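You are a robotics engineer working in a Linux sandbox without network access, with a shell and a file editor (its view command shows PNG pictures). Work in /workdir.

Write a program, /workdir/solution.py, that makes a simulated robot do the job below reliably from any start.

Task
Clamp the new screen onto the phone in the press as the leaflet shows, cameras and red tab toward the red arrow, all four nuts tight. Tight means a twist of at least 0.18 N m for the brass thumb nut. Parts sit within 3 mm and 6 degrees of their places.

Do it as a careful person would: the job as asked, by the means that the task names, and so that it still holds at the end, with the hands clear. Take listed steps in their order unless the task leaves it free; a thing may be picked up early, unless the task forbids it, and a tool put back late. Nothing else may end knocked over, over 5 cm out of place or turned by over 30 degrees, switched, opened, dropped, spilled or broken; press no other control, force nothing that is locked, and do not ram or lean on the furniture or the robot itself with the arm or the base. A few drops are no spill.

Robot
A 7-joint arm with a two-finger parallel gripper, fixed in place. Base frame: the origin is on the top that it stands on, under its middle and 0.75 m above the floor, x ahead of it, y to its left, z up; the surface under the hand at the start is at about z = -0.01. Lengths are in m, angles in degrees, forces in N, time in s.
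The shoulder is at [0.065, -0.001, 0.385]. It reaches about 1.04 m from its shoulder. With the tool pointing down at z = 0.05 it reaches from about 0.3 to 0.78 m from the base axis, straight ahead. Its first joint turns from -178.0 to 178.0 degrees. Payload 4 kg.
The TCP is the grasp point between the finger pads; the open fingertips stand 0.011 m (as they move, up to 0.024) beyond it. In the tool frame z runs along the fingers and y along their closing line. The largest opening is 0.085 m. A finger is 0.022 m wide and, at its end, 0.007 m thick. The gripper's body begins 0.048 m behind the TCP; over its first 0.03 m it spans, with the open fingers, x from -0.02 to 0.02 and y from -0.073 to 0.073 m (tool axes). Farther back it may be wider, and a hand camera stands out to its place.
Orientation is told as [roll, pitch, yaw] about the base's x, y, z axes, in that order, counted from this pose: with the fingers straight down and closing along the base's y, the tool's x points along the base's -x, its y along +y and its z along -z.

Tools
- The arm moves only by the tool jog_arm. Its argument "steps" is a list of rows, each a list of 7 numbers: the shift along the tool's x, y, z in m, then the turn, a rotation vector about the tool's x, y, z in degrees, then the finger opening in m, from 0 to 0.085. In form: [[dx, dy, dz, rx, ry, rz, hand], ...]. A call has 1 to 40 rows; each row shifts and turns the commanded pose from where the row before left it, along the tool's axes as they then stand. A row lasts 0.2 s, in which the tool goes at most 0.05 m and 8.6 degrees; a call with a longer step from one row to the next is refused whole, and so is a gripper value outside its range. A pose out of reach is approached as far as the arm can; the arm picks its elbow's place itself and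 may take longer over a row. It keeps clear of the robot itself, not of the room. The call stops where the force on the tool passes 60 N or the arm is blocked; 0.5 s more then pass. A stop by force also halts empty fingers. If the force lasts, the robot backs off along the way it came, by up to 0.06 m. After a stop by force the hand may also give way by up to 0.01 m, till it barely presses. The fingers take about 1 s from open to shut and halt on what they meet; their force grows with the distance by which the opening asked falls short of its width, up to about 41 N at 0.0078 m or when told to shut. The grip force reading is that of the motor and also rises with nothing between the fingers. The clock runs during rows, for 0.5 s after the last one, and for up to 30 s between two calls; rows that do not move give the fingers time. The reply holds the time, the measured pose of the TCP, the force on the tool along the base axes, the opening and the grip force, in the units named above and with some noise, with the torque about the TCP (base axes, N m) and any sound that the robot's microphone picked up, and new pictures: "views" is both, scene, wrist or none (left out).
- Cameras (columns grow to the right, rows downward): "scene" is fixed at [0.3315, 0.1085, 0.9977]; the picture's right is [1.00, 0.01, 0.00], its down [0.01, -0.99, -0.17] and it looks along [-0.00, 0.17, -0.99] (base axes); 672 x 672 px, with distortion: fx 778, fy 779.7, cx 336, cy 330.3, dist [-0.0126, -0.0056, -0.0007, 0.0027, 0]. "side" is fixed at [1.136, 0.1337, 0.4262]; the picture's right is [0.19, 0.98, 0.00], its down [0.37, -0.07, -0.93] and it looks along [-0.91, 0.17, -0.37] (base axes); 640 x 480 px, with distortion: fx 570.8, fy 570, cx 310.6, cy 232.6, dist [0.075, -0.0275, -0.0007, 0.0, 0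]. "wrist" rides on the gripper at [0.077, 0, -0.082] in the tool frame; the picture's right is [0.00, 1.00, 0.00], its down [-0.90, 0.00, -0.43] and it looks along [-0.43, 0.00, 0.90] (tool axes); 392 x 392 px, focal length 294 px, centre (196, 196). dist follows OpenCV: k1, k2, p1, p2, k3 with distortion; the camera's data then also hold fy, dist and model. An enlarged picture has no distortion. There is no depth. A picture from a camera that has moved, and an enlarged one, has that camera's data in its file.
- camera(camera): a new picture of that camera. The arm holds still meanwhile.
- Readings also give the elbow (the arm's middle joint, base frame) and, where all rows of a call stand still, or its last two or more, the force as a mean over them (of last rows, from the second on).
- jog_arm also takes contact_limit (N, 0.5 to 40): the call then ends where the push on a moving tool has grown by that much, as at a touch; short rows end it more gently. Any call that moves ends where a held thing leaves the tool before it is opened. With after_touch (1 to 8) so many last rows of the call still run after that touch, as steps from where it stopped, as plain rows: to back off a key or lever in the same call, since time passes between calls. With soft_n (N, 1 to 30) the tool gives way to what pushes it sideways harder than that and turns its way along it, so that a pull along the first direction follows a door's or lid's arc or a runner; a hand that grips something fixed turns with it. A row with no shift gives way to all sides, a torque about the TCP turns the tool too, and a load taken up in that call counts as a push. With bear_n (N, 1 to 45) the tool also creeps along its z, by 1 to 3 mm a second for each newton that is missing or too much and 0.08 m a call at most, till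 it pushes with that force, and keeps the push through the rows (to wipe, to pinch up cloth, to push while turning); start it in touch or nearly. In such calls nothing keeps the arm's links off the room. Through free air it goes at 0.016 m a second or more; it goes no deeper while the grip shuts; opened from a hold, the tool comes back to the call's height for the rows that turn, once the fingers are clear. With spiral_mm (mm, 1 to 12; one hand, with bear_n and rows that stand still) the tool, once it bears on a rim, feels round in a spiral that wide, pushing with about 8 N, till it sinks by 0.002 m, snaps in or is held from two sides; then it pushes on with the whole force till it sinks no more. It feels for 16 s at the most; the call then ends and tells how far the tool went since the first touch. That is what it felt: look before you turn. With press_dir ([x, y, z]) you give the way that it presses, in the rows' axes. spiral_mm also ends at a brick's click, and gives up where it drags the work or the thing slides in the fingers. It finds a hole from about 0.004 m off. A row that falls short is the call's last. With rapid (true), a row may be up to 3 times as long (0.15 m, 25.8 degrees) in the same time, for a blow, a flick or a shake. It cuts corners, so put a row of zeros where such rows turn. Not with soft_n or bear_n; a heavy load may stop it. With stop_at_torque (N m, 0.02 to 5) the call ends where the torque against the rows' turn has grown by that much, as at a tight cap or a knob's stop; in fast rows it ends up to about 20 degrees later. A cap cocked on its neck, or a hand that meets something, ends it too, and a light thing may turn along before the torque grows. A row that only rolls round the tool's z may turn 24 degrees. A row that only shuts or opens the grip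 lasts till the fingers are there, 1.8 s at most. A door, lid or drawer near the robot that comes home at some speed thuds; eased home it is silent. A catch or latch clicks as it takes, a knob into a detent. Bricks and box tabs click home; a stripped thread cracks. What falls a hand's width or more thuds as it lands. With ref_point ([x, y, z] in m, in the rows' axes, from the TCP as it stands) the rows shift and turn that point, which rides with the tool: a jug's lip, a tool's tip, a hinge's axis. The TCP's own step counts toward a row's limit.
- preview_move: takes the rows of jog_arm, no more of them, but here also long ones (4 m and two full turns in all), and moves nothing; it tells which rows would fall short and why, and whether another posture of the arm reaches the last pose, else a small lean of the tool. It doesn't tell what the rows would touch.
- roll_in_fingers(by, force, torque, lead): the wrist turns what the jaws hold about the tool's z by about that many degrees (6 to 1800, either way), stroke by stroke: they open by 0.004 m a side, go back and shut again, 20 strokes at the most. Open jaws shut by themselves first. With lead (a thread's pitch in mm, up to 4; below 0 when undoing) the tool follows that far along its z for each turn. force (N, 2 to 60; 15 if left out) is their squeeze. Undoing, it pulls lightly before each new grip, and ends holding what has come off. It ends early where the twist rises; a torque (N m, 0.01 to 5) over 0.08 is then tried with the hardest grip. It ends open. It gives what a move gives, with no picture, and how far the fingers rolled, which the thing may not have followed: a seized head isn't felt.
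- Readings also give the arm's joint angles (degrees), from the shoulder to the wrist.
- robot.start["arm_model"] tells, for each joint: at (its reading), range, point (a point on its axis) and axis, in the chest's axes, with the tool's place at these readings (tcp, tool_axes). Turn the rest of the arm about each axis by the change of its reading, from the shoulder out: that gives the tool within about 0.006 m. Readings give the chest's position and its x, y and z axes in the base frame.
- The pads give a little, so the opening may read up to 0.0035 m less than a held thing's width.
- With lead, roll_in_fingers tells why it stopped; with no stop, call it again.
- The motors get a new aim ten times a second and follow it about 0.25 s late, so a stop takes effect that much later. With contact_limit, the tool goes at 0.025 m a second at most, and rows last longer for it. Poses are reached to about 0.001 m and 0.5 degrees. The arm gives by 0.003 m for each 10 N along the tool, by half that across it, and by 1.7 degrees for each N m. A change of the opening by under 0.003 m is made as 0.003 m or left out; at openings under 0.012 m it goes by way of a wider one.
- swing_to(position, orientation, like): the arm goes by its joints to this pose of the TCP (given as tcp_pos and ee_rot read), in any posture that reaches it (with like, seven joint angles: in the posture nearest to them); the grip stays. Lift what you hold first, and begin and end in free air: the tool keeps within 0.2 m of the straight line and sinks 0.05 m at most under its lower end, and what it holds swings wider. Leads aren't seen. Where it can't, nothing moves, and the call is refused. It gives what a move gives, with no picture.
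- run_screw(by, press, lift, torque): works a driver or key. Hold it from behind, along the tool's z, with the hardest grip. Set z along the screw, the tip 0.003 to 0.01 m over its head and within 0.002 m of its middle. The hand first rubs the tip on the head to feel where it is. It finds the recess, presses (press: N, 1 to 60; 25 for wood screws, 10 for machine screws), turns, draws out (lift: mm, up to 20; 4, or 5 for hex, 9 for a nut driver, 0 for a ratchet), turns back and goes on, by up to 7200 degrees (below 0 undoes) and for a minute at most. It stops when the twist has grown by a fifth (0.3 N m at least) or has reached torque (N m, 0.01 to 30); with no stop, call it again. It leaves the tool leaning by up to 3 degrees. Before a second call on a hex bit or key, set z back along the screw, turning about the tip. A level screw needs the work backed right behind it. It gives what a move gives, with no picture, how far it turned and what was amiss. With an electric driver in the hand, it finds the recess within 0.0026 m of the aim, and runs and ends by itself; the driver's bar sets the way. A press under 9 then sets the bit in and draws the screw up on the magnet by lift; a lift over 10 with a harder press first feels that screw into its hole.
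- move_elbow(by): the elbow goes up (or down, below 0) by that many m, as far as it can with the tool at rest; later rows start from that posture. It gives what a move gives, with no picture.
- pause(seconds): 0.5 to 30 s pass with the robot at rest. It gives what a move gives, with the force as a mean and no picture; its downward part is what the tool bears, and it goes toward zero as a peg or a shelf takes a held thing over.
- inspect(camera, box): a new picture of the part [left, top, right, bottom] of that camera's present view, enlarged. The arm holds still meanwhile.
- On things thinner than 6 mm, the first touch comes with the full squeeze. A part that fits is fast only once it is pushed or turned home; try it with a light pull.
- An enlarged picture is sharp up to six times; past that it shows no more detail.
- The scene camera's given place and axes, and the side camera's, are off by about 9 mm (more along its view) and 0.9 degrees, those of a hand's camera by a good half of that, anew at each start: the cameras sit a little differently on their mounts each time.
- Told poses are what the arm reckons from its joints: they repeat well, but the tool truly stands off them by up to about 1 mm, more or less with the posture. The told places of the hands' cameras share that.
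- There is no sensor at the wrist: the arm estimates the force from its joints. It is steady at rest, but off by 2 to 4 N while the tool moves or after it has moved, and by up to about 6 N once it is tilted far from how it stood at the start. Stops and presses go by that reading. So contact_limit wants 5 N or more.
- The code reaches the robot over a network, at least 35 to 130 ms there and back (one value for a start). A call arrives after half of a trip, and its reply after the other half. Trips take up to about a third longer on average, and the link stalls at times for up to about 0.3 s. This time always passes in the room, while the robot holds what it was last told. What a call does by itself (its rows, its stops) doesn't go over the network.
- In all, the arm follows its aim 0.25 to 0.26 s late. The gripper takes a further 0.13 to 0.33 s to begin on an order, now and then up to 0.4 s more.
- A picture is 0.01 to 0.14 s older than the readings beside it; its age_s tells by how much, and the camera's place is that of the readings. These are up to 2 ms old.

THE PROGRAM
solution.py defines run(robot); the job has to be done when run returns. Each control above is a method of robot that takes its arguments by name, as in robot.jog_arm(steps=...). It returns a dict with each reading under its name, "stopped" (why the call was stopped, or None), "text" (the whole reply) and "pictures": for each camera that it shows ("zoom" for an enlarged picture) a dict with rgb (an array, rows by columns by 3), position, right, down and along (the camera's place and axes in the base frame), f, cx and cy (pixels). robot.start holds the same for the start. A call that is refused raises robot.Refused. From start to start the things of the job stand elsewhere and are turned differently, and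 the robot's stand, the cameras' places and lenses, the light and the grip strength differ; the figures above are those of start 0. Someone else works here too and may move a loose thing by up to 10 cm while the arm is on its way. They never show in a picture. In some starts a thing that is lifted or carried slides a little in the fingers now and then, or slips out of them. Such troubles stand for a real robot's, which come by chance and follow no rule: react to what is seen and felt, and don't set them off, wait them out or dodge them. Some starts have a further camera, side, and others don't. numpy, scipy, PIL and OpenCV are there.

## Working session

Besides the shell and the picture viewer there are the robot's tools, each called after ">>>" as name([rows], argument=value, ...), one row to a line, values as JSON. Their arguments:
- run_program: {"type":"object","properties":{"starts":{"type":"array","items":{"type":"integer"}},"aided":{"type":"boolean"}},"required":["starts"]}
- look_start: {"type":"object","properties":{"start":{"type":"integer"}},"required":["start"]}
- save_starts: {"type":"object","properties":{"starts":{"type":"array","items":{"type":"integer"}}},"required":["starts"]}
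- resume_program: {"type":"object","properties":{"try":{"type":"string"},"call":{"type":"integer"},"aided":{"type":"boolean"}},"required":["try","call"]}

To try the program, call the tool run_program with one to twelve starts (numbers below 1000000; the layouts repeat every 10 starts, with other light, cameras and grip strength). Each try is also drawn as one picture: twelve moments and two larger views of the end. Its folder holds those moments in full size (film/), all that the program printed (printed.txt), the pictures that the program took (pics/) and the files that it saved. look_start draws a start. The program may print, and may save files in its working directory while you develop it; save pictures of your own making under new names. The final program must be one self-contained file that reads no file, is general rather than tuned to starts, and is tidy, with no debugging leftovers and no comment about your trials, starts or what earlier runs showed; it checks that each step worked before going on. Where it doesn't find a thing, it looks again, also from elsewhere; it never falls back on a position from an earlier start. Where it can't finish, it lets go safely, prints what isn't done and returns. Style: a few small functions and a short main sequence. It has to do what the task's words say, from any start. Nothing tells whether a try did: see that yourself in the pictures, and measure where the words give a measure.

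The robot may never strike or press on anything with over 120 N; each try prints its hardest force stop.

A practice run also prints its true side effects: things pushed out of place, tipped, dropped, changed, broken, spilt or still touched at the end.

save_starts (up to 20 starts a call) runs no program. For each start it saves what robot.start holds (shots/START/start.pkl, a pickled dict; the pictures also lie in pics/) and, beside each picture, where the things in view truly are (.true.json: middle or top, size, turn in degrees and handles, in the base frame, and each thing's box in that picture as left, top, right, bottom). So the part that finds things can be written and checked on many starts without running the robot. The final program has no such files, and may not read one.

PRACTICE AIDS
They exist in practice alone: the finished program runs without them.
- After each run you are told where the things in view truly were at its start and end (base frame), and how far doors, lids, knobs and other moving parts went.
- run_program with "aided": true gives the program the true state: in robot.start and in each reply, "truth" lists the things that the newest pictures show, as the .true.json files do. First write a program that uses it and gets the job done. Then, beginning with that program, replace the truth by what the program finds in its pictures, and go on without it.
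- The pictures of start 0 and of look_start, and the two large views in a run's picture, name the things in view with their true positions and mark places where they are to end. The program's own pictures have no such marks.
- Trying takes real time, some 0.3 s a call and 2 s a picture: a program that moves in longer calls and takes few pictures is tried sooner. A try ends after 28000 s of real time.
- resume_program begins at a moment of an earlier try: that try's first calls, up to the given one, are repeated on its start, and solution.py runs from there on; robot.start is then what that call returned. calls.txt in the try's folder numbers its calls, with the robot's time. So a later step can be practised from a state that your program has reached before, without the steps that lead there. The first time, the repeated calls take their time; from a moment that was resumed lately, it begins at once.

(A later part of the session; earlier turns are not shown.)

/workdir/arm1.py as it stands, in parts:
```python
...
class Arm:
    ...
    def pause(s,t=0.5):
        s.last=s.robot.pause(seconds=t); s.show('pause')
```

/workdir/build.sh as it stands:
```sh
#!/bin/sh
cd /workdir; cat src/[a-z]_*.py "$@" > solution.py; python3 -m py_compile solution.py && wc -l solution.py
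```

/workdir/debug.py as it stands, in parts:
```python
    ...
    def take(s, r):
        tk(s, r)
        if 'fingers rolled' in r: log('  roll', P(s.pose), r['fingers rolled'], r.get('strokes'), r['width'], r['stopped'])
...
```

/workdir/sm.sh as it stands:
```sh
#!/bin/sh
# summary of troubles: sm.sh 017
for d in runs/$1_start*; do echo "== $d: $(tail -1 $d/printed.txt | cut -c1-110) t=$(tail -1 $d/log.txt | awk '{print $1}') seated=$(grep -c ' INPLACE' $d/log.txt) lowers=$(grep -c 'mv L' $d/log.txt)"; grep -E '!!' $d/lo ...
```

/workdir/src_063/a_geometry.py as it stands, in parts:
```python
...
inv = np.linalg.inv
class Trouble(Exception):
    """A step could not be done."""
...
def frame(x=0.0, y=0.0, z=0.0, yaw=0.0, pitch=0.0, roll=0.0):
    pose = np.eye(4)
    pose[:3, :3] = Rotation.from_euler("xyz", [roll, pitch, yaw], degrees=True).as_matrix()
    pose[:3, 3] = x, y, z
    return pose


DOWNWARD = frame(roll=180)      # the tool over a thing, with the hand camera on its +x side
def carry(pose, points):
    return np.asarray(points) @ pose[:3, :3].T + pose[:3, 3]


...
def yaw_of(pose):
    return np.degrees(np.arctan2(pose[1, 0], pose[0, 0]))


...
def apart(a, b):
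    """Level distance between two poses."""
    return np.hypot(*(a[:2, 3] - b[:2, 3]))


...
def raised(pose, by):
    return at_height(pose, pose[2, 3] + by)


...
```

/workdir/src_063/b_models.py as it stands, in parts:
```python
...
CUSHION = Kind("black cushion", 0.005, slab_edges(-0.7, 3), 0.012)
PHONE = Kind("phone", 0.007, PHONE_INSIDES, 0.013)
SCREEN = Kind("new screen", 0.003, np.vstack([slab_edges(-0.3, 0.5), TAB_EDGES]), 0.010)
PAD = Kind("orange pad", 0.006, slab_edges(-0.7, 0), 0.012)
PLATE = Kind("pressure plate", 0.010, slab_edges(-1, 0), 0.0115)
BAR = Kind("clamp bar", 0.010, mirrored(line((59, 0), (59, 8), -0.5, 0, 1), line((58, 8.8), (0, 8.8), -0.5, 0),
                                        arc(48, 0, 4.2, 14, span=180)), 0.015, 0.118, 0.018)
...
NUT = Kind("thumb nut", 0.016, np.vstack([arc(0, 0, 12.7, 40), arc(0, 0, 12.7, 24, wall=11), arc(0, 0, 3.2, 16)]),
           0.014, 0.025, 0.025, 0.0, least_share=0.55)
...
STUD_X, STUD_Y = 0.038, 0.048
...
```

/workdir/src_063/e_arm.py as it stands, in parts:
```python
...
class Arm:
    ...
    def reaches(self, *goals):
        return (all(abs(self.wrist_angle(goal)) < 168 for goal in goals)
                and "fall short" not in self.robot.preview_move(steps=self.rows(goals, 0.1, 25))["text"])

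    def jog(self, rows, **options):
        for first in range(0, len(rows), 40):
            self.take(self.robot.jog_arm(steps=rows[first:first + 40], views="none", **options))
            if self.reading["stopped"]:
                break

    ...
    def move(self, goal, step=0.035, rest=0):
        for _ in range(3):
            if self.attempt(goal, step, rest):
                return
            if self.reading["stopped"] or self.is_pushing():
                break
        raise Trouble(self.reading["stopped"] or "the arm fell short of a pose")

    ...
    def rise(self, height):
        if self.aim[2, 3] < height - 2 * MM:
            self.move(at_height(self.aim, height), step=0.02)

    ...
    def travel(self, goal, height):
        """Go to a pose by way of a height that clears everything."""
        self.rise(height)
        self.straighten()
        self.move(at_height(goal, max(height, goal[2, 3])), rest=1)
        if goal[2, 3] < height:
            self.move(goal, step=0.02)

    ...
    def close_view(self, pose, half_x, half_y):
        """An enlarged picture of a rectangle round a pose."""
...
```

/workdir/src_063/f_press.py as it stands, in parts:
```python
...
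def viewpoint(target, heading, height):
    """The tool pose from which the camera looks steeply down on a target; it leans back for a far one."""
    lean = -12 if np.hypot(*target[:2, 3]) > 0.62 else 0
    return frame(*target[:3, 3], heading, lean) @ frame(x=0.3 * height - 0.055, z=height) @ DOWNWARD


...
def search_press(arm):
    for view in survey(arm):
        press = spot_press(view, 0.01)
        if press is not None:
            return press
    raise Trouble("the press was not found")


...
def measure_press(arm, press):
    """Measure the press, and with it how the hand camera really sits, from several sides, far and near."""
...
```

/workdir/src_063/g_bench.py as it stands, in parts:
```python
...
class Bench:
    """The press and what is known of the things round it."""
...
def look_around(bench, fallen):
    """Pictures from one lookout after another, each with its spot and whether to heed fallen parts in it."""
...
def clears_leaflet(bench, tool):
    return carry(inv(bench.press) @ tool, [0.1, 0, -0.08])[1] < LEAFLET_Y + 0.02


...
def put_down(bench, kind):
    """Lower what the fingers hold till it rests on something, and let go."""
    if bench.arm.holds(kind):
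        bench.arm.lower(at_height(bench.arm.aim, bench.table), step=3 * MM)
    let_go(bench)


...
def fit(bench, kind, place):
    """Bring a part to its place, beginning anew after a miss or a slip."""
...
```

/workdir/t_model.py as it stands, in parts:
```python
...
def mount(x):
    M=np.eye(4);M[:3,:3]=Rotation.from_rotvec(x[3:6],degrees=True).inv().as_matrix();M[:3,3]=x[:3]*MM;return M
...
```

View /workdir/v/a.png

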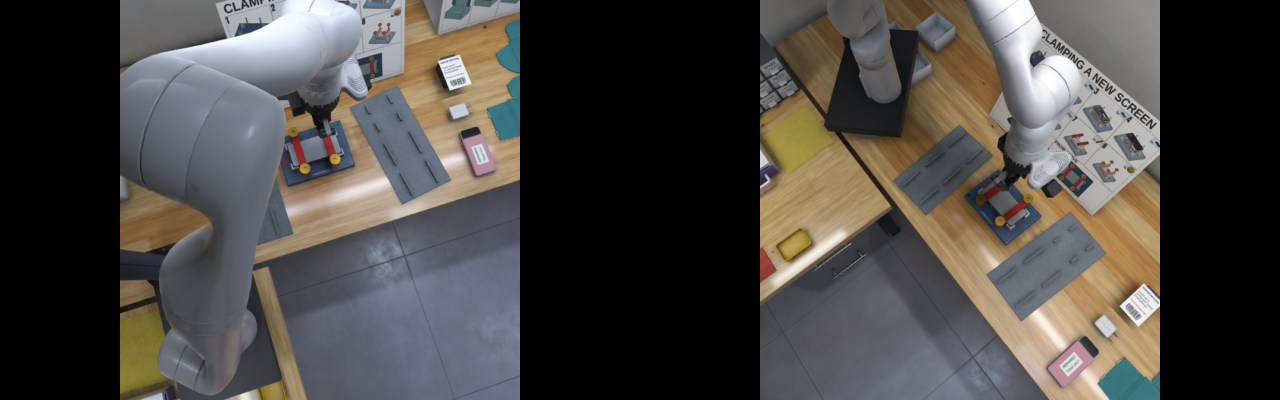

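```bash
cd /workdir && cat > inject5.py <<'E'


# ================= DEV: tumble nuts, gather pictures =================
def _nuts(arm):
    t = arm.robot.camera(camera='scene')['truth']
    t = t['things'] if isinstance(t, dict) else t
    return [x for x in t if 'nut' in x['name']]

def assemble(arm, to_do):
    import random, pickle
    press = measure_press(arm, search_press(arm)); bench = Bench(arm, press)
    height = 0.0
    for kind in (CUSHION, PHONE, SCREEN, PAD, PLATE):
        height += kind.thickness
        fit(bench, kind, press @ frame(z=height))
    height += BAR.thickness
    for x in (STUD_X, -STUD_X):
        fit(bench, BAR, press @ frame(x=x, z=height, yaw=90))
    R = random.Random(int(arm.mount[0, 3] * 1e7))
    park = viewpoint(press @ frame(x=0.22), yaw_of(press), 0.29)
    for i in range(9):
        bench.travel(park)
        nuts = _nuts(arm)
        up = [x for x in nuts if x['tilt'] < 5 and x['centre'][2] < press[2, 3] and (inv(press) @ frame(*x['centre']))[1, 3] < 0.17]
        if not up: break
        part = raised(frame(*R.choice(up)['centre'], yaw_of(press)), 0.008)
        try: hold = take(bench, NUT, part)
        except Trouble:
            put_down(bench, NUT); continue
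        z = R.uniform(0.01, 0.08)
        top = raised(arm.aim, z)
        d = inv(press) @ part
        if i % 2 == 0:
            arm.move(top, step=0.02)
            goal = frame(*(press[:3, 0] * (0.05 if d[0, 3] < 0 else -0.05) + press[:3, 1] * -np.sign(d[1, 3]) * R.uniform(0, .02))) @ top
            rows = arm.rows([goal], R.uniform(0.008, 0.025)); k = R.randint(0, 1)
        else:
            rows = arm.rows([raised(arm.aim, 0.09)], 0.02); k = R.randint(0, 3)
        arm.jog([r[:6] + [0.030 if j >= k else 0] for j, r in enumerate(rows)])
        arm.aim, arm.opening = arm.pose, 0.04
        arm.rise(0.2)
    bench.travel(park)
    nuts = _nuts(arm)
    _log('LANDED', [(np.round(carry(inv(press), x['centre']) * 1e3).astype(int).tolist(), x['tilt']) for x in nuts])
    arm.take(arm.robot.pause(seconds=0.5)); _log('MARK')
    data = dict(press=press, nuts=nuts, wide=[], zoom=[], hover=[])
    pack = lambda v: dict(rgb=np.uint8(v.rgb.clip(0, 255)), pose=v.pose, lens=v.lens)
    for view, spot, _ in itertools.islice(look_around(bench, False), 8):
        data['wide'].append(dict(pack(view), spot=spot))
        for k, x in enumerate(nuts):
            p = frame(*x['centre'], yaw_of(press))
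            if apart(p, spot) < 0.13 and len(data['zoom']) < 10:
                data['zoom'].append(dict(pack(arm.close_view(p, 0.0325, 0.0325)), k=k))
    arm.opening = 0.0355
    for k, x in enumerate(nuts):
        for turn in (0, -90):
            p = frame(*x['centre'], yaw_of(press) + turn)
            tool = p @ frame(z=0.05) @ DOWNWARD
            if (inv(press) @ p)[1, 3] < 0.17 and arm.reaches(tool) and clears_leaflet(bench, tool):
                bench.travel(tool)
                data['hover'].append(dict(pack(arm.close_view(p, 0.0325, 0.0325)), k=k))
    pickle.dump(data, open('nuts.pkl', 'wb'))
    raise Trouble('short run')
E
./build.sh debug.py inject5.py
```

```text
1280 solution.py
```

>>> run_program(starts=[1000,1001,1002,1003,1004,1005,1006,1007,1008,1009,1010,1017], aided=true)

```text
start 1000: the program ran to its end; ended at 479 s after 397 calls; force stops 0; side effects: none; picture: runs/065_start1000/film.png
truly, at the start (base frame, m): black rubber cushion middle [0.134, 0.414, 0.003], turned -1.0 degrees; screenless phone middle [0.132, 0.322, 0.004], turned -1.0 degrees; new screen middle [0.13, 0.234, 0.002], turned -1.0 degrees; orange silicone pad middle [0.58, 0.198, 0.003], turned 9.0 degrees; pressure plate middle [0.566, 0.285, 0.005], turned 9.0 degrees; red clamp bar middle [0.553, 0.364, 0.005], turned 9.0 degrees; red clamp bar middle [0.545, 0.418, 0.005], turned 9.0 degrees; brass thumb nut middle [0.263, 0.461, -0.002], turned 42.0 degrees; brass thumb nut middle [0.419, 0.463, -0.002], turned -123.0 degrees; brass thumb nut middle [0.359, 0.181, -0.002], turned -174.0 degrees; brass thumb nut middle [0.318, 0.24, -0.002], turned -26.0 degrees; grey press parts mat middle [0.563, 0.301, -0.005], turned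 9.0 degrees; screen press leaflet middle [0.327, 0.619, 0.123], turned 2.0 degrees; return label middle [0.75, 0.434, 0.043], turned 0.0 degrees; wall charger middle [0.747, 0.342, 0.001], turned 0.0 degrees; grey phone mat middle [0.132, 0.324, -0.005], turned -1.0 degrees
truly, at the end (base frame, m): black rubber cushion middle [0.345, 0.35, 0.008], turned 0.0 degrees; screenless phone middle [0.345, 0.351, 0.014], turned 0.0 degrees; new screen middle [0.345, 0.351, 0.019], turned 0.0 degrees; orange silicone pad middle [0.345, 0.35, 0.024], turned 0.0 degrees; pressure plate middle [0.345, 0.35, 0.032], turned 0.0 degrees; red clamp bar middle [0.384, 0.35, 0.042], turned 90.0 degrees; red clamp bar middle [0.307, 0.35, 0.042], turned 90.0 degrees; brass thumb nut middle [0.293, 0.467, -0.002], turned 26.0 degrees; brass thumb nut middle [0.393, 0.486, -0.002], turned 4.0 degrees; brass thumb nut middle [0.344, 0.218, -0.002], turned -159.0 degrees; brass thumb nut middle [0.4, 0.185, -0.002], turned -28.0 degrees; grey press parts mat middle [0.563, 0.301, -0.005], turned 9.0 degrees; grey phone mat middle [0.132, 0.324, -0.005], turned -1.0 degrees; screen press leaflet middle [0.327, 0.619, 0.123], turned 2.0 degrees; wall charger middle [0.747, 0.342, 0.001], turned 0.0 degrees; sleeved phone middle [0.748, 0.228, -0.001], turned 90.0 degrees
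Stopped because short run. Not done: cushion, phone, screen, pad, plate, bars, nuts, tightening.

start 1001: the program ran to its end; ended at 393 s after 329 calls; force stops 0; side effects: none; picture: runs/065_start1001/film.png
truly, at the start (base frame, m): black rubber cushion middle [0.317, -0.09, 0.013], turned -39.0 degrees; screenless phone middle [0.259, -0.161, 0.014], turned -39.0 degrees; new screen middle [0.203, -0.229, 0.012], turned -39.0 degrees; orange silicone pad middle [0.48, -0.536, 0.013], turned -40.0 degrees; pressure plate middle [0.537, -0.469, 0.015], turned -40.0 degrees; red clamp bar middle [0.588, -0.408, 0.015], turned -40.0 degrees; red clamp bar middle [0.623, -0.366, 0.015], turned -40.0 degrees; brass thumb nut middle [0.33, -0.382, 0.008], turned 164.0 degrees; brass thumb nut middle [0.262, -0.35, 0.008], turned 159.0 degrees; brass thumb nut middle [0.462, -0.156, 0.008], turned 95.0 degrees; brass thumb nut middle [0.544, -0.241, 0.008], turned 113.0 degrees; grey phone mat middle [0.26, -0.16, 0.005], turned -39.0 degrees; grey press parts mat middle [0.547, -0.457, 0.005], turned -40.0 degrees
truly, at the end (base frame, m): black rubber cushion middle [0.421, -0.279, 0.018], turned -45.0 degrees; screenless phone middle [0.421, -0.279, 0.024], turned -45.0 degrees; new screen middle [0.421, -0.279, 0.029], turned -45.0 degrees; orange silicone pad middle [0.421, -0.279, 0.034], turned -45.0 degrees; pressure plate middle [0.421, -0.279, 0.042], turned -45.0 degrees; red clamp bar middle [0.447, -0.307, 0.052], turned 45.0 degrees; red clamp bar middle [0.394, -0.252, 0.052], turned 45.0 degrees; brass thumb nut middle [0.325, -0.355, 0.012], turned 135.0 degrees; brass thumb nut middle [0.237, -0.396, 0.008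], turned 105.0 degrees; brass thumb nut middle [0.484, -0.129, 0.015], turned 172.0 degrees; brass thumb nut middle [0.586, -0.255, 0.008], turned -8.0 degrees; screen press leaflet middle [0.608, -0.099, 0.133], turned -41.0 degrees; grey press parts mat middle [0.547, -0.457, 0.005], turned -40.0 degrees; return label middle [0.767, -0.506, 0.053], turned -45.0 degrees; steel label block middle [0.779, -0.494, 0.026], turned -45.0 degrees; wall charger middle [0.699, -0.569, 0.011], turned -45.0 degrees
truly, parts that move: teal mailer left inner wall turns from 90 (shut) to 0 (open) degrees: 0 at the start, 0 to 0 on the way, 0 at the end
Stopped because short run. Not done: cushion, phone, screen, pad, plate, bars, nuts, tightening.

start 1002: the program ran to its end; ended at 433 s after 361 calls; force stops 0; side effects: none; picture: runs/065_start1002/film.png
truly, at the start (base frame, m): black rubber cushion middle [0.158, 0.39, 0.003], turned 1.0 degrees; screenless phone middle [0.159, 0.298, 0.004], turned 1.0 degrees; new screen middle [0.161, 0.21, 0.002], turned 1.0 degrees; orange silicone pad middle [0.582, 0.208, 0.003], turned 9.0 degrees; pressure plate middle [0.568, 0.295, 0.005], turned 9.0 degrees; red clamp bar middle [0.556, 0.374, 0.005], turned 9.0 degrees; red clamp bar middle [0.548, 0.427, 0.005], turned 9.0 degrees; brass thumb nut middle [0.172, 0.506, -0.002], turned 42.0 degrees; brass thumb nut middle [0.304, 0.225, -0.002], turned -69.0 degrees; brass thumb nut middle [0.436, 0.253, -0.002], turned 76.0 degrees; brass thumb nut middle [0.356, 0.205, -0.002], turned -60.0 degrees
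truly, at the end (base frame, m): black rubber cushion middle [0.344, 0.35, 0.008], turned 0.0 degrees; screenless phone middle [0.345, 0.35, 0.014], turned 0.0 degrees; new screen middle [0.345, 0.35, 0.019], turned 0.0 degrees; orange silicone pad middle [0.344, 0.35, 0.024], turned 0.0 degrees; pressure plate middle [0.345, 0.35, 0.032], turned 0.0 degrees; red clamp bar middle [0.375, 0.35, 0.042], turned 79.0 degrees; red clamp bar middle [0.307, 0.351, 0.042], turned 90.0 degrees; brass thumb nut middle [0.19, 0.449, -0.002], turned -47.0 degrees; brass thumb nut middle [0.274, 0.205, -0.002], turned -28.0 degrees; brass thumb nut middle [0.391, 0.229, -0.002], turned -154.0 degrees; brass thumb nut middle [0.325, 0.219, 0.002], turned -98.0 degrees; grey phone mat middle [0.159, 0.3, -0.005], turned 1.0 degrees; grey press parts mat middle [0.566, 0.311, -0.005], turned 9.0 degrees; screen press leaflet middle [0.447, 0.59, 0.123], turned 1.0 degrees
truly, parts that move: teal mailer left inner wall turns from 90 (shut) to 0 (open) degrees: 0 at the start, 0 to 0 on the way, 0 at the end
Stopped because short run. Not done: cushion, phone, screen, pad, plate, bars, nuts, tightening.

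start 1003: the program ran to its end; ended at 485 s after 387 calls; force stops 0; side effects: none; picture: runs/065_start1003/film.png
truly, at the start (base frame, m): black rubber cushion middle [0.301, -0.111, 0.013], turned -40.0 degrees; screenless phone middle [0.242, -0.181, 0.014], turned -40.0 degrees; new screen middle [0.185, -0.248, 0.012], turned -40.0 degrees; orange silicone pad middle [0.473, -0.494, 0.013], turned -48.0 degrees; pressure plate middle [0.538, -0.434, 0.015], turned -48.0 degrees; red clamp bar middle [0.597, -0.38, 0.015], turned -48.0 degrees; red clamp bar middle [0.637, -0.344, 0.015], turned -48.0 degrees; brass thumb nut middle [0.286, -0.311, 0.008], turned 119.0 degrees; brass thumb nut middle [0.534, -0.219, 0.008], turned -75.0 degrees; brass thumb nut middle [0.354, -0.374, 0.008], turned 108.0 degrees; brass thumb nut middle [0.267, -0.382, 0.008], turned -99.0 degrees; grey phone mat middle [0.243, -0.179, 0.005], turned -40.0 degrees
truly, at the end (base frame, m): black rubber cushion middle [0.421, -0.279, 0.018], turned -45.0 degrees; screenless phone middle [0.421, -0.28, 0.024], turned -45.0 degrees; new screen middle [0.421, -0.279, 0.029], turned -45.0 degrees; orange silicone pad middle [0.421, -0.28, 0.034], turned -45.0 degrees; pressure plate middle [0.421, -0.28, 0.042], turned -45.0 degrees; red clamp bar middle [0.448, -0.307, 0.052], turned 45.0 degrees; red clamp bar middle [0.395, -0.252, 0.052], turned 45.0 degrees; brass thumb nut middle [0.288, -0.285, 0.012], turned -59.0 degrees; brass thumb nut middle [0.513, -0.203, 0.008], turned -67.0 degrees; brass thumb nut middle [0.354, -0.374, 0.008], turned 108.0 degrees; brass thumb nut middle [0.316, -0.373, 0.008], turned -36.0 degrees; grey phone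 mat middle [0.243, -0.18, 0.005], turned -40.0 degrees; grey press parts mat middle [0.549, -0.423, 0.005], turned -48.0 degrees; screen press leaflet middle [0.578, -0.066, 0.133], turned -43.0 degrees
Stopped because short run. Not done: cushion, phone, screen, pad, plate, bars, nuts, tightening.

start 1004: the program ran to its end; ended at 443 s after 383 calls; force stops 0; side effects: none; picture: runs/065_start1004/film.png
truly, at the start (base frame, m): black rubber cushion middle [0.158, 0.389, 0.003], turned 2.0 degrees; screenless phone middle [0.161, 0.297, 0.004], turned 2.0 degrees; new screen middle [0.165, 0.209, 0.002], turned 2.0 degrees; orange silicone pad middle [0.536, 0.217, 0.003], turned -17.0 degrees; pressure plate middle [0.562, 0.301, 0.005], turned -17.0 degrees; red clamp bar middle [0.585, 0.377, 0.005], turned -17.0 degrees; red clamp bar middle [0.601, 0.429, 0.005], turned -17.0 degrees; brass thumb nut middle [0.391, 0.193, -0.002], turned 78.0 degrees; brass thumb nut middle [0.383, 0.474, -0.002], turned -124.0 degrees; brass thumb nut middle [0.222, 0.475, -0.002], turned -60.0 degrees; brass thumb nut middle [0.285, 0.174, -0.002], turned -36.0 degrees; grey phone mat middle [0.161, 0.299, -0.005], turned 2.0 degrees; screen press leaflet middle [0.386, 0.62, 0.123], turned -2.0 degrees
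truly, at the end (base frame, m): black rubber cushion middle [0.345, 0.35, 0.008], turned 0.0 degrees; screenless phone middle [0.345, 0.35, 0.014], turned 0.0 degrees; new screen middle [0.345, 0.35, 0.019], turned 0.0 degrees; orange silicone pad middle [0.345, 0.35, 0.024], turned 0.0 degrees; pressure plate middle [0.345, 0.35, 0.032], turned 0.0 degrees; red clamp bar middle [0.384, 0.351, 0.042], turned 90.0 degrees; red clamp bar middle [0.307, 0.35, 0.042], turned 90.0 degrees; brass thumb nut middle [0.357, 0.224, -0.002], turned -81.0 degrees; brass thumb nut middle [0.383, 0.474, -0.002], turned -124.0 degrees; brass thumb nut middle [0.334, 0.484, -0.002], turned -72.0 degrees; brass thumb nut middle [0.314, 0.18, -0.002], turned -20.0 degrees; grey phone mat middle [0.161, 0.299, -0.005], turned 2.0 degrees; grey press parts mat middle [0.566, 0.316, -0.005], turned -17.0 degrees
Stopped because short run. Not done: cushion, phone, screen, pad, plate, bars, nuts, tightening.

start 1005: the program ran to its end; ended at 409 s after 343 calls; force stops 0; side effects: none; picture: runs/065_start1005/film.png
truly, at the start (base frame, m): black rubber cushion middle [0.307, -0.118, 0.013], turned -43.0 degrees; screenless phone middle [0.244, -0.185, 0.014], turned -43.0 degrees; new screen middle [0.183, -0.249, 0.012], turned -43.0 degrees; orange silicone pad middle [0.479, -0.504, 0.013], turned -38.0 degrees; pressure plate middle [0.532, -0.434, 0.015], turned -38.0 degrees; red clamp bar middle [0.581, -0.371, 0.015], turned -38.0 degrees; red clamp bar middle [0.614, -0.328, 0.015], turned -38.0 degrees; brass thumb nut middle [0.414, -0.107, 0.008], turned -4.0 degrees; brass thumb nut middle [0.313, -0.364, 0.008], turned -16.0 degrees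; brass thumb nut middle [0.364, -0.423, 0.008], turned -12.0 degrees; brass thumb nut middle [0.234, -0.363, 0.008], turned 137.0 degrees; grey phone mat middle [0.245, -0.183, 0.005], turned -43.0 degrees; screen press leaflet middle [0.623, -0.11, 0.133], turned -45.0 degrees; grey press parts mat middle [0.542, -0.422, 0.005], turned -38.0 degrees
truly, at the end (base frame, m): 
Stopped because short run. Not done: cushion, phone, screen, pad, plate, bars, nuts, tightening.

start 1006: the program ran to its end; ended at 415 s after 347 calls; force stops 0; side effects: pr nut0 on the floor; picture: runs/065_start1006/film.png
truly, at the start (base frame, m): black rubber cushion middle [0.12, 0.431, 0.003], turned 9.0 degrees; screenless phone middle [0.134, 0.34, 0.004], turned 9.0 degrees; new screen middle [0.147, 0.253, 0.002], turned 9.0 degrees; orange silicone pad middle [0.566, 0.229, 0.003], turned 8.0 degrees; pressure plate middle [0.554, 0.316, 0.005], turned 8.0 degrees; red clamp bar middle [0.543, 0.396, 0.005], turned 8.0 degrees; red clamp bar middle [0.536, 0.449, 0.005], turned 8.0 degrees; brass thumb nut middle [0.301, 0.151, -0.002], turned 125.0 degrees; brass thumb nut middle [0.411, 0.457, -0.002], turned -74.0 degrees; brass thumb nut middle [0.326, 0.222, -0.002], turned -63.0 degrees; brass thumb nut middle [0.419, 0.199, -0.002], turned 46.0 degrees; grey phone mat middle [0.134, 0.342, -0.005], turned 9.0 degrees; grey press parts mat middle [0.552, 0.332, -0.005], turned 8.0 degrees; screen press leaflet middle [0.332, 0.615, 0.123], turned -2.0 degrees
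truly, at the end (base frame, m): black rubber cushion middle [0.345, 0.35, 0.008], turned 0.0 degrees; screenless phone middle [0.345, 0.35, 0.014], turned 0.0 degrees; new screen middle [0.345, 0.35, 0.019], turned 0.0 degrees; orange silicone pad middle [0.345, 0.35, 0.024], turned 0.0 degrees; pressure plate middle [0.345, 0.35, 0.032], turned 0.0 degrees; red clamp bar middle [0.383, 0.35, 0.042], turned 90.0 degrees; red clamp bar middle [0.306, 0.351, 0.042], turned 90.0 degrees; brass thumb nut middle [0.092, 0.625, -0.738], turned 141.0 degrees; brass thumb nut middle [0.434, 0.445, -0.002], turned 40.0 degrees; brass thumb nut middle [0.336, 0.21, 0.002], turned -132.0 degrees; brass thumb nut middle [0.373, 0.197, -0.002], turned 114.0 degrees; grey press parts mat middle [0.552, 0.332, -0.005], turned 8.0 degrees; grey phone mat middle [0.134, 0.342, -0.005], turned 9.0 degrees; sleeved phone middle [0.748, 0.228, -0.001], turned 90.0 degrees; screen press leaflet middle [0.332, 0.615, 0.123], turned -2.0 degrees; wall charger middle [0.747, 0.342, 0.001], turned 0.0 degrees
Stopped because short run. Not done: cushion, phone, screen, pad, plate, bars, nuts, tightening.

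start 1007: the program ran to its end; ended at 496 s after 431 calls; force stops 0; side effects: none; picture: runs/065_start1007/film.png
truly, at the start (base frame, m): black rubber cushion middle [0.151, 0.435, 0.003], turned -19.0 degrees; screenless phone middle [0.122, 0.348, 0.004], turned -19.0 degrees; new screen middle [0.094, 0.264, 0.002], turned -19.0 degrees; orange silicone pad middle [0.533, 0.204, 0.003], turned -5.0 degrees; pressure plate middle [0.541, 0.292, 0.005], turned -5.0 degrees; red clamp bar middle [0.548, 0.372, 0.005], turned -5.0 degrees; red clamp bar middle [0.553, 0.425, 0.005], turned -5.0 degrees; brass thumb nut middle [0.406, 0.22, -0.002], turned -87.0 degrees; brass thumb nut middle [0.288, 0.234, -0.002], turned 153.0 degrees; brass thumb nut middle [0.412, 0.151, -0.002], turned -64.0 degrees; brass thumb nut middle [0.349, 0.148, -0.002], turned 5.0 degrees; screen press leaflet middle [0.347, 0.619, 0.123], turned -1.0 degrees; grey phone mat middle [0.122, 0.35, -0.005], turned -19.0 degrees
truly, at the end (base frame, m): black rubber cushion middle [0.345, 0.35, 0.008], turned 0.0 degrees; screenless phone middle [0.345, 0.35, 0.014], turned 0.0 degrees; new screen middle [0.345, 0.35, 0.019], turned 0.0 degrees; orange silicone pad middle [0.345, 0.351, 0.024], turned 0.0 degrees; pressure plate middle [0.345, 0.35, 0.032], turned 0.0 degrees; red clamp bar middle [0.383, 0.35, 0.042], turned 90.0 degrees; red clamp bar middle [0.307, 0.35, 0.042], turned 90.0 degrees; brass thumb nut middle [0.396, 0.258, -0.002], turned 123.0 degrees; brass thumb nut middle [0.353, 0.273, -0.002], turned 123.0 degrees; brass thumb nut middle [0.387, 0.197, -0.002], turned 121.0 degrees; brass thumb nut middle [0.364, 0.166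, 0.002], turned -29.0 degrees; grey press parts mat middle [0.542, 0.308, -0.005], turned -5.0 degrees; grey phone mat middle [0.122, 0.349, -0.005], turned -18.0 degrees; sleeved phone middle [0.748, 0.228, -0.001], turned 90.0 degrees
truly, parts that move: teal mailer left inner wall turns from 90 (shut) to 0 (open) degrees: 0 at the start, 0 to 0 on the way, 0 at the end
Stopped because short run. Not done: cushion, phone, screen, pad, plate, bars, nuts, tightening.

start 1008: the program ran to its end; ended at 383 s after 327 calls; force stops 0; side effects: none; picture: runs/065_start1008/film.png
truly, at the start (base frame, m): black rubber cushion middle [0.277, -0.107, 0.013], turned -48.0 degrees; screenless phone middle [0.209, -0.169, 0.014], turned -48.0 degrees; new screen middle [0.144, -0.228, 0.012], turned -48.0 degrees; orange silicone pad middle [0.465, -0.519, 0.013], turned -41.0 degrees; pressure plate middle [0.523, -0.453, 0.015], turned -41.0 degrees; red clamp bar middle [0.576, -0.393, 0.015], turned -41.0 degrees; red clamp bar middle [0.611, -0.352, 0.015], turned -41.0 degrees; brass thumb nut middle [0.281, -0.308, 0.008], turned -128.0 degrees; brass thumb nut middle [0.423, -0.121, 0.008], turned 112.0 degrees; brass thumb nut middle [0.485, -0.202, 0.008], turned 64.0 degrees; brass thumb nut middle [0.34, -0.383, 0.008], turned -3.0 degrees; screen press leaflet middle [0.578, -0.062, 0.133], turned -46.0 degrees
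truly, at the end (base frame, m): black rubber cushion middle [0.421, -0.279, 0.018], turned -45.0 degrees; screenless phone middle [0.421, -0.279, 0.024], turned -45.0 degrees; new screen middle [0.421, -0.279, 0.029], turned -45.0 degrees; orange silicone pad middle [0.421, -0.279, 0.034], turned -45.0 degrees; pressure plate middle [0.421, -0.279, 0.042], turned -45.0 degrees; red clamp bar middle [0.447, -0.306, 0.052], turned 45.0 degrees; red clamp bar middle [0.394, -0.253, 0.052], turned 45.0 degrees; brass thumb nut middle [0.296, -0.299, 0.012], turned -60.0 degrees; brass thumb nut middle [0.497, -0.154, 0.008], turned 78.0 degrees; brass thumb nut middle [0.516, -0.174, 0.008], turned -115.0 degrees; brass thumb nut middle [0.353, -0.341, 0.008], turned -53.0 degrees; grey press parts mat middle [0.533, -0.441, 0.005], turned -41.0 degrees; grey phone mat middle [0.211, -0.167, 0.005], turned -48.0 degrees; screen press leaflet middle [0.578, -0.062, 0.133], turned -46.0 degrees; wall charger middle [0.699, -0.569, 0.011], turned -45.0 degrees
truly, parts that move: teal mailer left inner wall turns from 90 (shut) to 0 (open) degrees: 0 at the start, 0 to 0 on the way, 0 at the end
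Stopped because short run. Not done: cushion, phone, screen, pad, plate, bars, nuts, tightening.

start 1009: the program ran to its end; ended at 408 s after 341 calls; force stops 0; side effects: none; picture: runs/065_start1009/film.png
truly, at the start (base frame, m): black rubber cushion middle [0.319, -0.068, 0.013], turned -32.0 degrees; screenless phone middle [0.27, -0.146, 0.014], turned -32.0 degrees; new screen middle [0.224, -0.221, 0.012], turned -32.0 degrees; orange silicone pad middle [0.439, -0.5, 0.013], turned -60.0 degrees; pressure plate middle [0.515, -0.457, 0.015], turned -60.0 degrees; red clamp bar middle [0.584, -0.417, 0.015], turned -60.0 degrees; red clamp bar middle [0.631, -0.39, 0.015], turned -60.0 degrees; brass thumb nut middle [0.473, -0.183, 0.008], turned 97.0 degrees; brass thumb nut middle [0.305, -0.314, 0.008], turned 154.0 degrees; brass thumb nut middle [0.354, -0.34, 0.008], turned 27.0 degrees; brass thumb nut middle [0.33, -0.411, 0.008], turned -62.0 degrees; yellow scrap dish middle [-0.125, -0.45, 0.018], turned 45.0 degrees; curing button middle [-0.269, -0.24, 0.073], slid to -0.0 (shut 0.0, open 0.002); grey phone mat middle [0.271, -0.144, 0.005], turned -32.0 degrees
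truly, at the end (base frame, m): black rubber cushion middle [0.421, -0.279, 0.018], turned -45.0 degrees; screenless phone middle [0.421, -0.279, 0.024], turned -45.0 degrees; new screen middle [0.421, -0.28, 0.029], turned -45.0 degrees; orange silicone pad middle [0.421, -0.279, 0.034], turned -45.0 degrees; pressure plate middle [0.421, -0.279, 0.042], turned -45.0 degrees; red clamp bar middle [0.448, -0.307, 0.052], turned -135.0 degrees; red clamp bar middle [0.394, -0.252, 0.052], turned 45.0 degrees; brass thumb nut middle [0.501, -0.21, 0.012], turned 174.0 degrees; brass thumb nut middle [0.356, -0.348, 0.012], turned -166.0 degrees; brass thumb nut middle [0.367, -0.362, 0.012], turned 20.0 degrees; brass thumb nut middle [0.31, -0.347, 0.008], turned 69.0 degrees; grey phone mat middle [0.271, -0.144, 0.005], turned -32.0 degrees; grey press parts mat middle [0.529, -0.449, 0.005], turned -60.0 degrees; screen press leaflet middle [0.642, -0.131, 0.133], turned -47.0 degrees
truly, parts that move: curing button slides from 0 (shut) to 2 (open) mm: -0 at the start, -0 to -0 on the way, -0 at the end
Stopped because short run. Not done: cushion, phone, screen, pad, plate, bars, nuts, tightening.

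start 1010: the program ran to its end; ended at 406 s after 356 calls; force stops 0; side effects: none; picture: runs/065_start1010/film.png
truly, at the start (base frame, m): black rubber cushion middle [0.134, 0.414, 0.003], turned -1.0 degrees; screenless phone middle [0.132, 0.322, 0.004], turned -1.0 degrees; new screen middle [0.13, 0.234, 0.002], turned -1.0 degrees; orange silicone pad middle [0.58, 0.198, 0.003], turned 9.0 degrees; pressure plate middle [0.566, 0.285, 0.005], turned 9.0 degrees; red clamp bar middle [0.554, 0.364, 0.005], turned 9.0 degrees; red clamp bar middle [0.545, 0.417, 0.005], turned 9.0 degrees; brass thumb nut middle [0.263, 0.461, -0.002], turned 42.0 degrees; brass thumb nut middle [0.419, 0.463, -0.002], turned -123.0 degrees; brass thumb nut middle [0.359, 0.181, -0.002], turned -174.0 degrees; brass thumb nut middle [0.318, 0.24, -0.002], turned -26.0 degrees; grey press parts mat middle [0.563, 0.301, -0.005], turned 9.0 degrees; screen press leaflet middle [0.328, 0.619, 0.123], turned 2.0 degrees; return label middle [0.75, 0.434, 0.043], turned 0.0 degrees; wall charger middle [0.747, 0.342, 0.001], turned 0.0 degrees; steel label block middle [0.75, 0.451, 0.016], turned 0.0 degrees
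truly, at the end (base frame, m): black rubber cushion middle [0.345, 0.35, 0.008], turned 0.0 degrees; screenless phone middle [0.345, 0.35, 0.014], turned 0.0 degrees; new screen middle [0.345, 0.35, 0.019], turned 0.0 degrees; orange silicone pad middle [0.345, 0.35, 0.024], turned 0.0 degrees; pressure plate middle [0.345, 0.35, 0.032], turned 0.0 degrees; red clamp bar middle [0.384, 0.351, 0.042], turned 90.0 degrees; red clamp bar middle [0.307, 0.35, 0.042], turned 90.0 degrees; brass thumb nut middle [0.269, 0.48, 0.002], turned -3.0 degrees; brass thumb nut middle [0.389, 0.492, 0.002], turned -158.0 degrees; brass thumb nut middle [0.367, 0.218, -0.002], turned 145.0 degrees; brass thumb nut middle [0.356, 0.268, -0.002], turned -40.0 degrees; grey press parts mat middle [0.563, 0.301, -0.005], turned 9.0 degrees; grey phone mat middle [0.132, 0.324, -0.005], turned -1.0 degrees; screen press leaflet middle [0.328, 0.619, 0.123], turned 2.0 degrees; wall charger middle [0.747, 0.342, 0.001], turned 0.0 degrees; sleeved phone middle [0.748, 0.228, -0.001], turned 90.0 degrees
truly, parts that move: teal mailer left inner wall turns from 90 (shut) to 0 (open) degrees: 0 at the start, 0 to 0 on the way, 0 at the end
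Stopped because short run. Not done: cushion, phone, screen, pad, plate, bars, nuts, tightening.

start 1017: the program ran to its end; ended at 514 s after 414 calls; force stops 0; side effects: none; picture: runs/065_start1017/film.png
truly, at the start (base frame, m): black rubber cushion middle [0.151, 0.435, 0.003], turned -19.0 degrees; screenless phone middle [0.122, 0.348, 0.004], turned -19.0 degrees; new screen middle [0.094, 0.264, 0.002], turned -19.0 degrees; orange silicone pad middle [0.533, 0.204, 0.003], turned -5.0 degrees; pressure plate middle [0.541, 0.292, 0.005], turned -5.0 degrees; red clamp bar middle [0.548, 0.372, 0.005], turned -5.0 degrees; red clamp bar middle [0.553, 0.425, 0.005], turned -5.0 degrees; brass thumb nut middle [0.406, 0.22, -0.002], turned -87.0 degrees; brass thumb nut middle [0.288, 0.234, -0.002], turned 153.0 degrees; brass thumb nut middle [0.412, 0.151, -0.002], turned -64.0 degrees; brass thumb nut middle [0.349, 0.148, -0.002], turned 5.0 degrees; grey phone mat middle [0.122, 0.35, -0.005], turned -19.0 degrees; screen box middle [-0.18, 0.425, 0.015], turned -4.0 degrees
truly, at the end (base frame, m): black rubber cushion middle [0.345, 0.35, 0.009], turned 0.0 degrees; screenless phone middle [0.123, 0.348, 0.004], turned -19.0 degrees; new screen middle [0.345, 0.35, 0.013], turned 0.0 degrees; orange silicone pad middle [0.533, 0.204, 0.003], turned -5.0 degrees; pressure plate middle [0.541, 0.292, 0.005], turned -5.0 degrees; red clamp bar middle [0.548, 0.372, 0.005], turned -5.0 degrees; red clamp bar middle [0.553, 0.425, 0.005], turned -5.0 degrees; brass thumb nut middle [0.406, 0.22, -0.002], turned -87.0 degrees; brass thumb nut middle [0.288, 0.234, -0.002], turned 153.0 degrees; brass thumb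 nut middle [0.412, 0.151, -0.002], turned -64.0 degrees; brass thumb nut middle [0.349, 0.148, -0.002], turned 5.0 degrees; grey press parts mat middle [0.542, 0.308, -0.005], turned -5.0 degrees; screen press leaflet middle [0.347, 0.619, 0.123], turned -1.0 degrees; grey phone mat middle [0.122, 0.35, -0.005], turned -19.0 degrees; wall charger middle [0.747, 0.342, 0.001], turned 0.0 degrees; return label middle [0.75, 0.434, 0.043], turned 0.0 degrees
Stopped because the new screen is not seated. Not done: cushion, phone, screen, pad, plate, bars, nuts, tightening.
```

```bash
cd /workdir && ./sm.sh 065 8; grep -v "   mv" runs/065_start1017/log.txt | sed -e 's/  */ /g' | cut -c1-170 | sed -n 14,60p
```

```text
== runs/065_start1000: Stopped because short run. Not done: cushion, phone, screen, pad, plate, bars, nuts, tightening. t=479.4 seated=7 lowers=26
 128.0 !! FLIPPED [57.0, 46.8, -16.5, 138.3, 108.2, 12.6, 1.8]
== runs/065_start1001: Stopped because short run. Not done: cushion, phone, screen, pad, plate, bars, nuts, tightening. t=392.8 seated=7 lowers=19
== runs/065_start1002: Stopped because short run. Not done: cushion, phone, screen, pad, plate, bars, nuts, tightening. t=432.5 seated=7 lowers=22
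== runs/065_start1003: Stopped because short run. Not done: cushion, phone, screen, pad, plate, bars, nuts, tightening. t=485.3 seated=7 lowers=24
== runs/065_start1004: Stopped because short run. Not done: cushion, phone, screen, pad, plate, bars, nuts, tightening. t=442.7 seated=7 lowers=24
== runs/065_start1005: Stopped because short run. Not done: cushion, phone, screen, pad, plate, bars, nuts, tightening. t=409.3 seated=7 lowers=25
== runs/065_start1006: Stopped because short run. Not done: cushion, phone, screen, pad, plate, bars, nuts, tightening. t=414.6 seated=7 lowers=22
== runs/065_start1007: Stopped because short run. Not done: cushion, phone, screen, pad, plate, bars, nuts, tightening. t=496.4 seated=7 lowers=25
 122.8 !! ASIDE
 122.8 !! the new screen could not be taken by its middle
== runs/065_start1008: Stopped because short run. Not done: cushion, phone, screen, pad, plate, bars, nuts, tightening. t=383.1 seated=7 lowers=19
== runs/065_start1009: Stopped because short run. Not done: cushion, phone, screen, pad, plate, bars, nuts, tightening. t=408.4 seated=7 lowers=21
== runs/065_start1010: Stopped because short run. Not done: cushion, phone, screen, pad, plate, bars, nuts, tightening. t=406.0 seated=7 lowers=21
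 120.7 !! ASIDE
 120.7 !! the new screen could not be taken by its middle
== runs/065_start1017: Stopped because the new screen is not seated. Not done: cushion, phone, screen, pad, plate, bars, nuts, tighte t=513.5 seated=2 lowers=38
 127.4 !! ASIDE
 127.4 !! the new screen could not be taken by its middle
 174.6 !! ASIDE
 174.6 !! the new screen has shifted in the fingers
 214.5 !! NOT IN PLACE new screen [ 0.5 0.3 -7.8] [ 0. 0. -0.1]
 238.6 !! NOT IN PLACE new screen [ 0.5 -0.1 -6.8] [ 0. 0. -0.2]
 259.9 !! NOT IN PLACE new screen [ 0. -0. -7.] [0. 0. 0.]
 280.9 !! NOT IN PLACE new screen [ 0.2 0.3 -7.2] [0. 0. 0.1]
 49.6 fit 10 (151.5,433.6,7.4 y161.40 t0.01) d [0. 0.5 1.2] [-0. 0. 0.1] share 0.94
 49.6 FOUND black cushion (151.5,433.6,7.4 y161.40 t0.00)
 54.4 fit 11 (151.2,434.4,5.6 y161.44 t0.00) d [ 0.5 -0.7 0.5] [ 0. -0. 0.] share 0.92
 60.0 grip 0 0.0581 40.4
 60.0 PICKED black cushion (151.1,434.0,6.1 y161.50 t0.10) hold [-0. -0. 7.5] [ 0. -0. 180.]
 64.4 fit 12 (344.8,349.5,51.6 y179.81 t0.18) d [ 0.7 0.6 -0.3] [ 0. -0.1 -0.1] share 0.84
 64.4 HOLD [-0.7 0.6 7.8] [ 0.2 -0. -179.9] at (344.8,349.5,51.6 y179.81 t0.18)
 69.6 fit 13 (345.3,349.5,17.7 y179.87 t0.07) d [-0.4 -0.1 -0.4] [0. 0.1 0.1] share 0.76
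 69.6 HOLD [-0.3 0.5 8.2] [ 0.1 -0. -180. ] at (345.3,349.5,17.7 y179.87 t0.07)
 69.6 INSERTED black cushion
 72.1 grip 0.0681 0.0683 0.1
 74.7 fit 14 (345.3,349.6,11.6 y-0.12 t0.00) d [ 0.4 -0.2 0.5] [ 0. 0. -0.1] share 0.88
 74.7 INPLACE black cushion [ 0.4 -0.2 0.5] [ 0. 0. -0.1]
 77.5 fit 17 (120.9,347.3,6.8 y-17.25 t0.00) d [ 2. 0.7 -0.3] [ 0. -0. 177.8] share 0.62
 77.5 fit 21 (122.3,351.2,6.8 y-15.20 t0.00) d [-0.2 0.9 -0.4] [ 0. -0. 173.8] share 0.37
 77.5 fit 23 (122.2,351.1,6.7 y-15.22 t0.00) d [ 0.9 0.2 -0.4] [ 0. -0. 170.8] share 0.37
 77.5 fit 24 (120.5,347.1,5.1 y-18.45 t0.00) d [-0.5 0. -2.1] [ 0. 0. -0.7] share 0.91
 77.5 FOUND phone (120.5,347.1,5.1 y-18.45 t0.00)
 82.6 fit 25 (121.6,347.2,7.2 y-18.36 t0.00) d [1. 0.4 0.1] [ 0. -0. 0.1] share 0.97
 88.1 grip 0 0.0581 39.5
 88.1 PICKED phone (121.6,347.2,7.4 y-18.40 t0.32) hold [-0.1 -0. 6.5] [0. 0. 0.]
 92.6 fit 26 (345.5,349.3,54.2 y0.19 t0.30) d [ 0.3 -0.4 -0.4] [-0. -0.1 -0. ] share 1.00
 92.6 HOLD [0.1 0.4 6.9] [-0. 0.1 0. ] at (345.5,349.3,54.2 y0.19 t0.30)
 96.6 fit 27 (345.1,349.3,22.4 y-0.10 t0.24) d [ 0.1 -0.6 0.4] [-0. -0.1 0. ] share 1.00
 96.6 HOLD [0.2 1. 6.5] [-0. 0.1 0. ] at (345.1,349.3,22.4 y-0.10 t0.24)
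 96.6 INSERTED phone
 98.0 grip 0.0681 0.068 0.1
 100.6 fit 28 (344.9,349.4,18.3 y0.07 t0.00) d [ 0. -0.4 0.2] [ 0. -0. 0.1] share 0.97
 100.6 INPLACE phone [ 0. -0.4 0.2] [0. 0. 0.1]
 103.3 fit 29 (93.2,263.5,0.0 y-18.73 t0.01) d [-1.1 -1.9 -3.1] [ 0. -0. -0.7] share 0.95
 103.3 fit 30 (93.0,263.1,1.2 y-18.55 t0.01) d [-0.1 -0.4 1.2] [0. 0. 0.2] share 0.99
 103.3 FOUND new screen (93.0,263.1,1.2 y-18.55 t0.00)
 103.3 no reach (91.7,259.3,8.6 y-18.55 t0.00) -105
 103.3 no reach (93.3,258.8,9.5 y-18.55 t5.00) -105
 103.3 no reach (94.8,258.2,10.2 y-18.55 t10.00) -104
 103.3 no reach (80.5,263.1,8.6 y-18.55 t0.00) -107
 103.3 no reach (91.7,259.3,8.6 y161.45 t0.00) 75
 103.3 no reach (90.1,259.8,9.5 y161.45 t5.00) 75
 103.3 no reach (88.5,260.4,10.2 y161.45 t10.00) 74
 103.3 no reach (102.9,255.6,8.6 y161.45 t0.00) 78
 103.3 no reach (104.2,255.1,10.2 y-18.55 t10.00) -102
 103.3 no reach (113.2,252.1,10.8 y-18.55 t15.00) -100
 103.3 no reach (68.3,267.2,8.6 y-18.55 t0.00) -110
 103.3 no reach (118.1,250.5,11.4 y-18.55 t25.00) -99
 103.3 no reach (119.7,249.9,8.6 y-18.55 t0.00) -98
 103.3 no reach (54.3,271.9,8.6 y-18.55 t0.00) -113
 103.3 no reach (136.9,244.2,10.2 y-18.55 t10.00) -94
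```

```bash
cd /workdir && awk '/FOUND clamp/{f=1} f' runs/065_start1002/log.txt | sed -e 's/  */ /g' | cut -c1-190 | head -40
```

```text
 190.3 FOUND clamp bar (555.7,373.5,7.6 y8.65 t0.00) (547.7,426.8,9.1 y8.62 t0.00)
 193.8 mv (555.7,373.5,119.9 y8.65 t0.00) True [ 0. -0.3 0.3] [-0. 0.2 0.1] [ 39 58 5 65 -5 56 -24] [1.7 1.1 1.4] 0.0284 
 195.2 mv (555.7,373.5,54.3 y8.65 t0.00) True [ 0. -0.6 0.7] [-0. 0.2 0.2] [ 39 64 5 65 -6 49 -24] [1.2 1.1 1.3] 0.0284 
 195.2 fit 74 (555.4,372.8,9.2 y8.58 t0.01) d [-0.4 -0.7 -0.7] [ 0. 0. -0.1] share 0.92
 196.3 mv (555.4,372.8,37.6 y8.58 t0.00) True [ 0. -0.5 -0.1] [-0. 0.2 0.1] [ 39 65 5 65 -6 48 -24] [1.4 0.8 1.6] 0.0284 
 197.9 mv L (555.4,372.8,18.0 y8.58 t0.00) True [-0.1 -0.3 -0.1] [ 0.2 -0.2 0.1] [ 38 68 4 65 -6 47 -24] [0.6 0.2 0.9] 0.0284 
 198.7 mv (555.4,372.8,18.6 y8.58 t0.00) True [-0. -0.2 -0. ] [ 0.3 -0.2 0.1] [ 38 68 4 65 -6 47 -24] [0.7 0.3 0.9] 0.0284 
 200.0 grip 0 0.018 36.9
 200.0 PICKED clamp bar (555.4,373.2,9.1 y8.50 t0.36) hold [ 0. -0. 9.4] [0. 0. 0.]
 201.4 mv (555.4,372.8,96.3 y8.55 t0.11) True [-0.3 -0. -0.2] [ 0.1 -0.1 -0. ] [ 39 60 5 65 -5 54 -24] [ 0.8 1.5 -1.5] 0.018 
 204.3 mv (382.8,349.2,96.3 y89.97 t0.00) True [-0.4 0.2 -0.4] [ 0. -0. -0.] [ 38 48 -13 100 18 33 26] [ 2.4 1.8 -1.5] 0.018 
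 204.3 fit 75 (383.1,350.2,86.8 y90.02 t0.73) d [ 1.4 -0.1 -0.5] [ 0. -0.7 0. ] share 0.84
 204.3 HOLD [1.4 0.1 9.9] [ 0. 0.7 -0. ] at (383.1,350.2,86.8 y90.02 t0.73)
 206.6 mv (382.7,347.9,82.8 y89.94 t0.73) True [-0.1 0.4 -0.2] [-0.3 0. 0. ] [ 39 49 -12 100 19 32 25] [1.3 1.3 0.7] 0.018 
 209.8 mv L (382.7,347.9,55.3 y89.94 t0.73) False [-0.1 0.2 -5.8] [-0.1 0.1 -0.1] [ 39 52 -11 100 20 30 25] [1.2 2.8 1. ] 0.018 stopped in row 12: the force on the tool changed by as much as
 209.8 fit 76 (382.6,348.0,50.4 y89.93 t0.62) d [-1.3 0.4 -0.8] [ 0. 0.7 -0.1] share 0.87
 209.8 HOLD [ 0.2 -0.3 10.7] [ 0. -0. 0.1] at (382.6,348.0,50.4 y89.93 t0.62)
 209.8 INSERTED clamp bar
 212.3 grip 0.027999999999999997 0.0277 0.7
 213.6 mv (382.8,347.9,119.9 y89.96 t0.69) True [0.6 0.3 0.2] [0. 0.1 0.1] [ 37 45 -14 99 18 37 27] [0.3 0.4 0. ] 0.0277 
 214.6 mv (382.8,349.2,119.9 y89.94 t0.00) True [-0.6 0.6 0.5] [-0.1 -0.2 0. ] [ 37 45 -14 99 18 36 27] [ 1.2 1. -0.4] 0.0277 
 214.6 fit 77 (382.9,348.0,46.3 y90.05 t0.00) d [-1.2 -0.1 -0.6] [ 0. -0. 0.1] share 0.89
 214.6 INPLACE clamp bar [-1.2 -0.1 -0.6] [0. 0. 0.1]
 218.2 mv (535.8,319.1,296.2 y-0.03 t12.00) True [ 0. -0.6 0.6] [-0. -0.4 0.1] [ 43 34 10 80 1 55 -36] [-0.1 0.3 -0.7] 0.0277 
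 218.2 fit 78 (547.9,426.9,9.0 y8.68 t0.00) d [-1. 0.2 -0.9] [ 0. -0. -0.3] share 0.88
 218.2 fit 103 (547.5,426.8,9.2 y8.63 t0.00) d [-0.3 -0.1 0.1] [ 0. -0. -0.] share 0.91
 218.2 FOUND clamp bar (547.5,426.8,9.2 y8.63 t0.00)
 222.6 mv (547.5,426.8,119.9 y8.63 t0.00) True [ 0.6 -0.2 1.1] [ 0.1 -0. -0.2] [ 42 62 3 56 -3 61 -30] [ 1.3 0.3 -0.8] 0.0277 
 224.0 mv (547.5,426.8,54.3 y8.63 t0.00) True [ 0.6 -0. 0.3] [-0.2 -0.1 -0.2] [ 42 68 3 56 -3 55 -30] [-0.3 2.5 1.1] 0.0277 
 224.0 fit 104 (548.0,426.6,10.4 y8.66 t0.00) d [ 0.4 -0.2 0.5] [0. 0. 0.] share 0.94
 225.2 mv (548.0,426.6,38.8 y8.66 t0.00) True [-0.4 0.3 -0. ] [-0.2 -0.1 -0.1] [ 42 69 3 56 -3 54 -30] [0.7 1.3 2.4] 0.0277 
 226.7 mv L (548.0,426.6,19.2 y8.66 t0.00) True [0. 0.5 0.2] [-0.2 -0.2 -0.1] [ 42 71 3 55 -3 53 -30] [0.9 0.9 2. ] 0.0277 
 227.5 mv (548.0,426.6,19.8 y8.66 t0.00) True [0.1 0.5 0.4] [-0.2 -0.1 -0.1] [ 42 71 3 55 -3 53 -30] [1. 0.9 2.1] 0.0277 
 228.9 grip 0 0.018 36.6
 228.9 PICKED clamp bar (548.1,426.2,10.1 y8.80 t0.22) hold [-0.1 -0. 9.4] [0. 0. 0.]
 230.2 mv (548.1,426.5,96.3 y8.70 t0.07) True [-0.3 0.4 0.3] [-0.1 -0.2 -0.1] [ 42 64 3 56 -3 59 -30] [ 0.3 0.8 -1. ] 0.018 
 233.2 mv (306.8,349.4,96.3 y89.97 t0.00) True [ 1.1 -0.9 0.1] [ 0.2 -0.1 0.2] [ 45 45 -14 109 21 27 15] [1.5 1.2 0.6] 0.018 
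 233.2 fit 105 (306.1,349.9,87.1 y89.70 t0.65) d [-0.4 -0.2 0.3] [-0. -0.7 -0.1] share 0.73
 233.2 HOLD [-0.5 0.2 9.1] [-0. 0.7 0.1] at (306.1,349.9,87.1 y89.70 t0.65)
 235.6 mv (306.6,349.9,82.0 y90.06 t0.72) True [ 0.2 0.6 -0.2] [-0.3 0.1 0.3] [ 46 46 -12 109 22 26 14] [0.1 1.8 1.6] 0.018 
```

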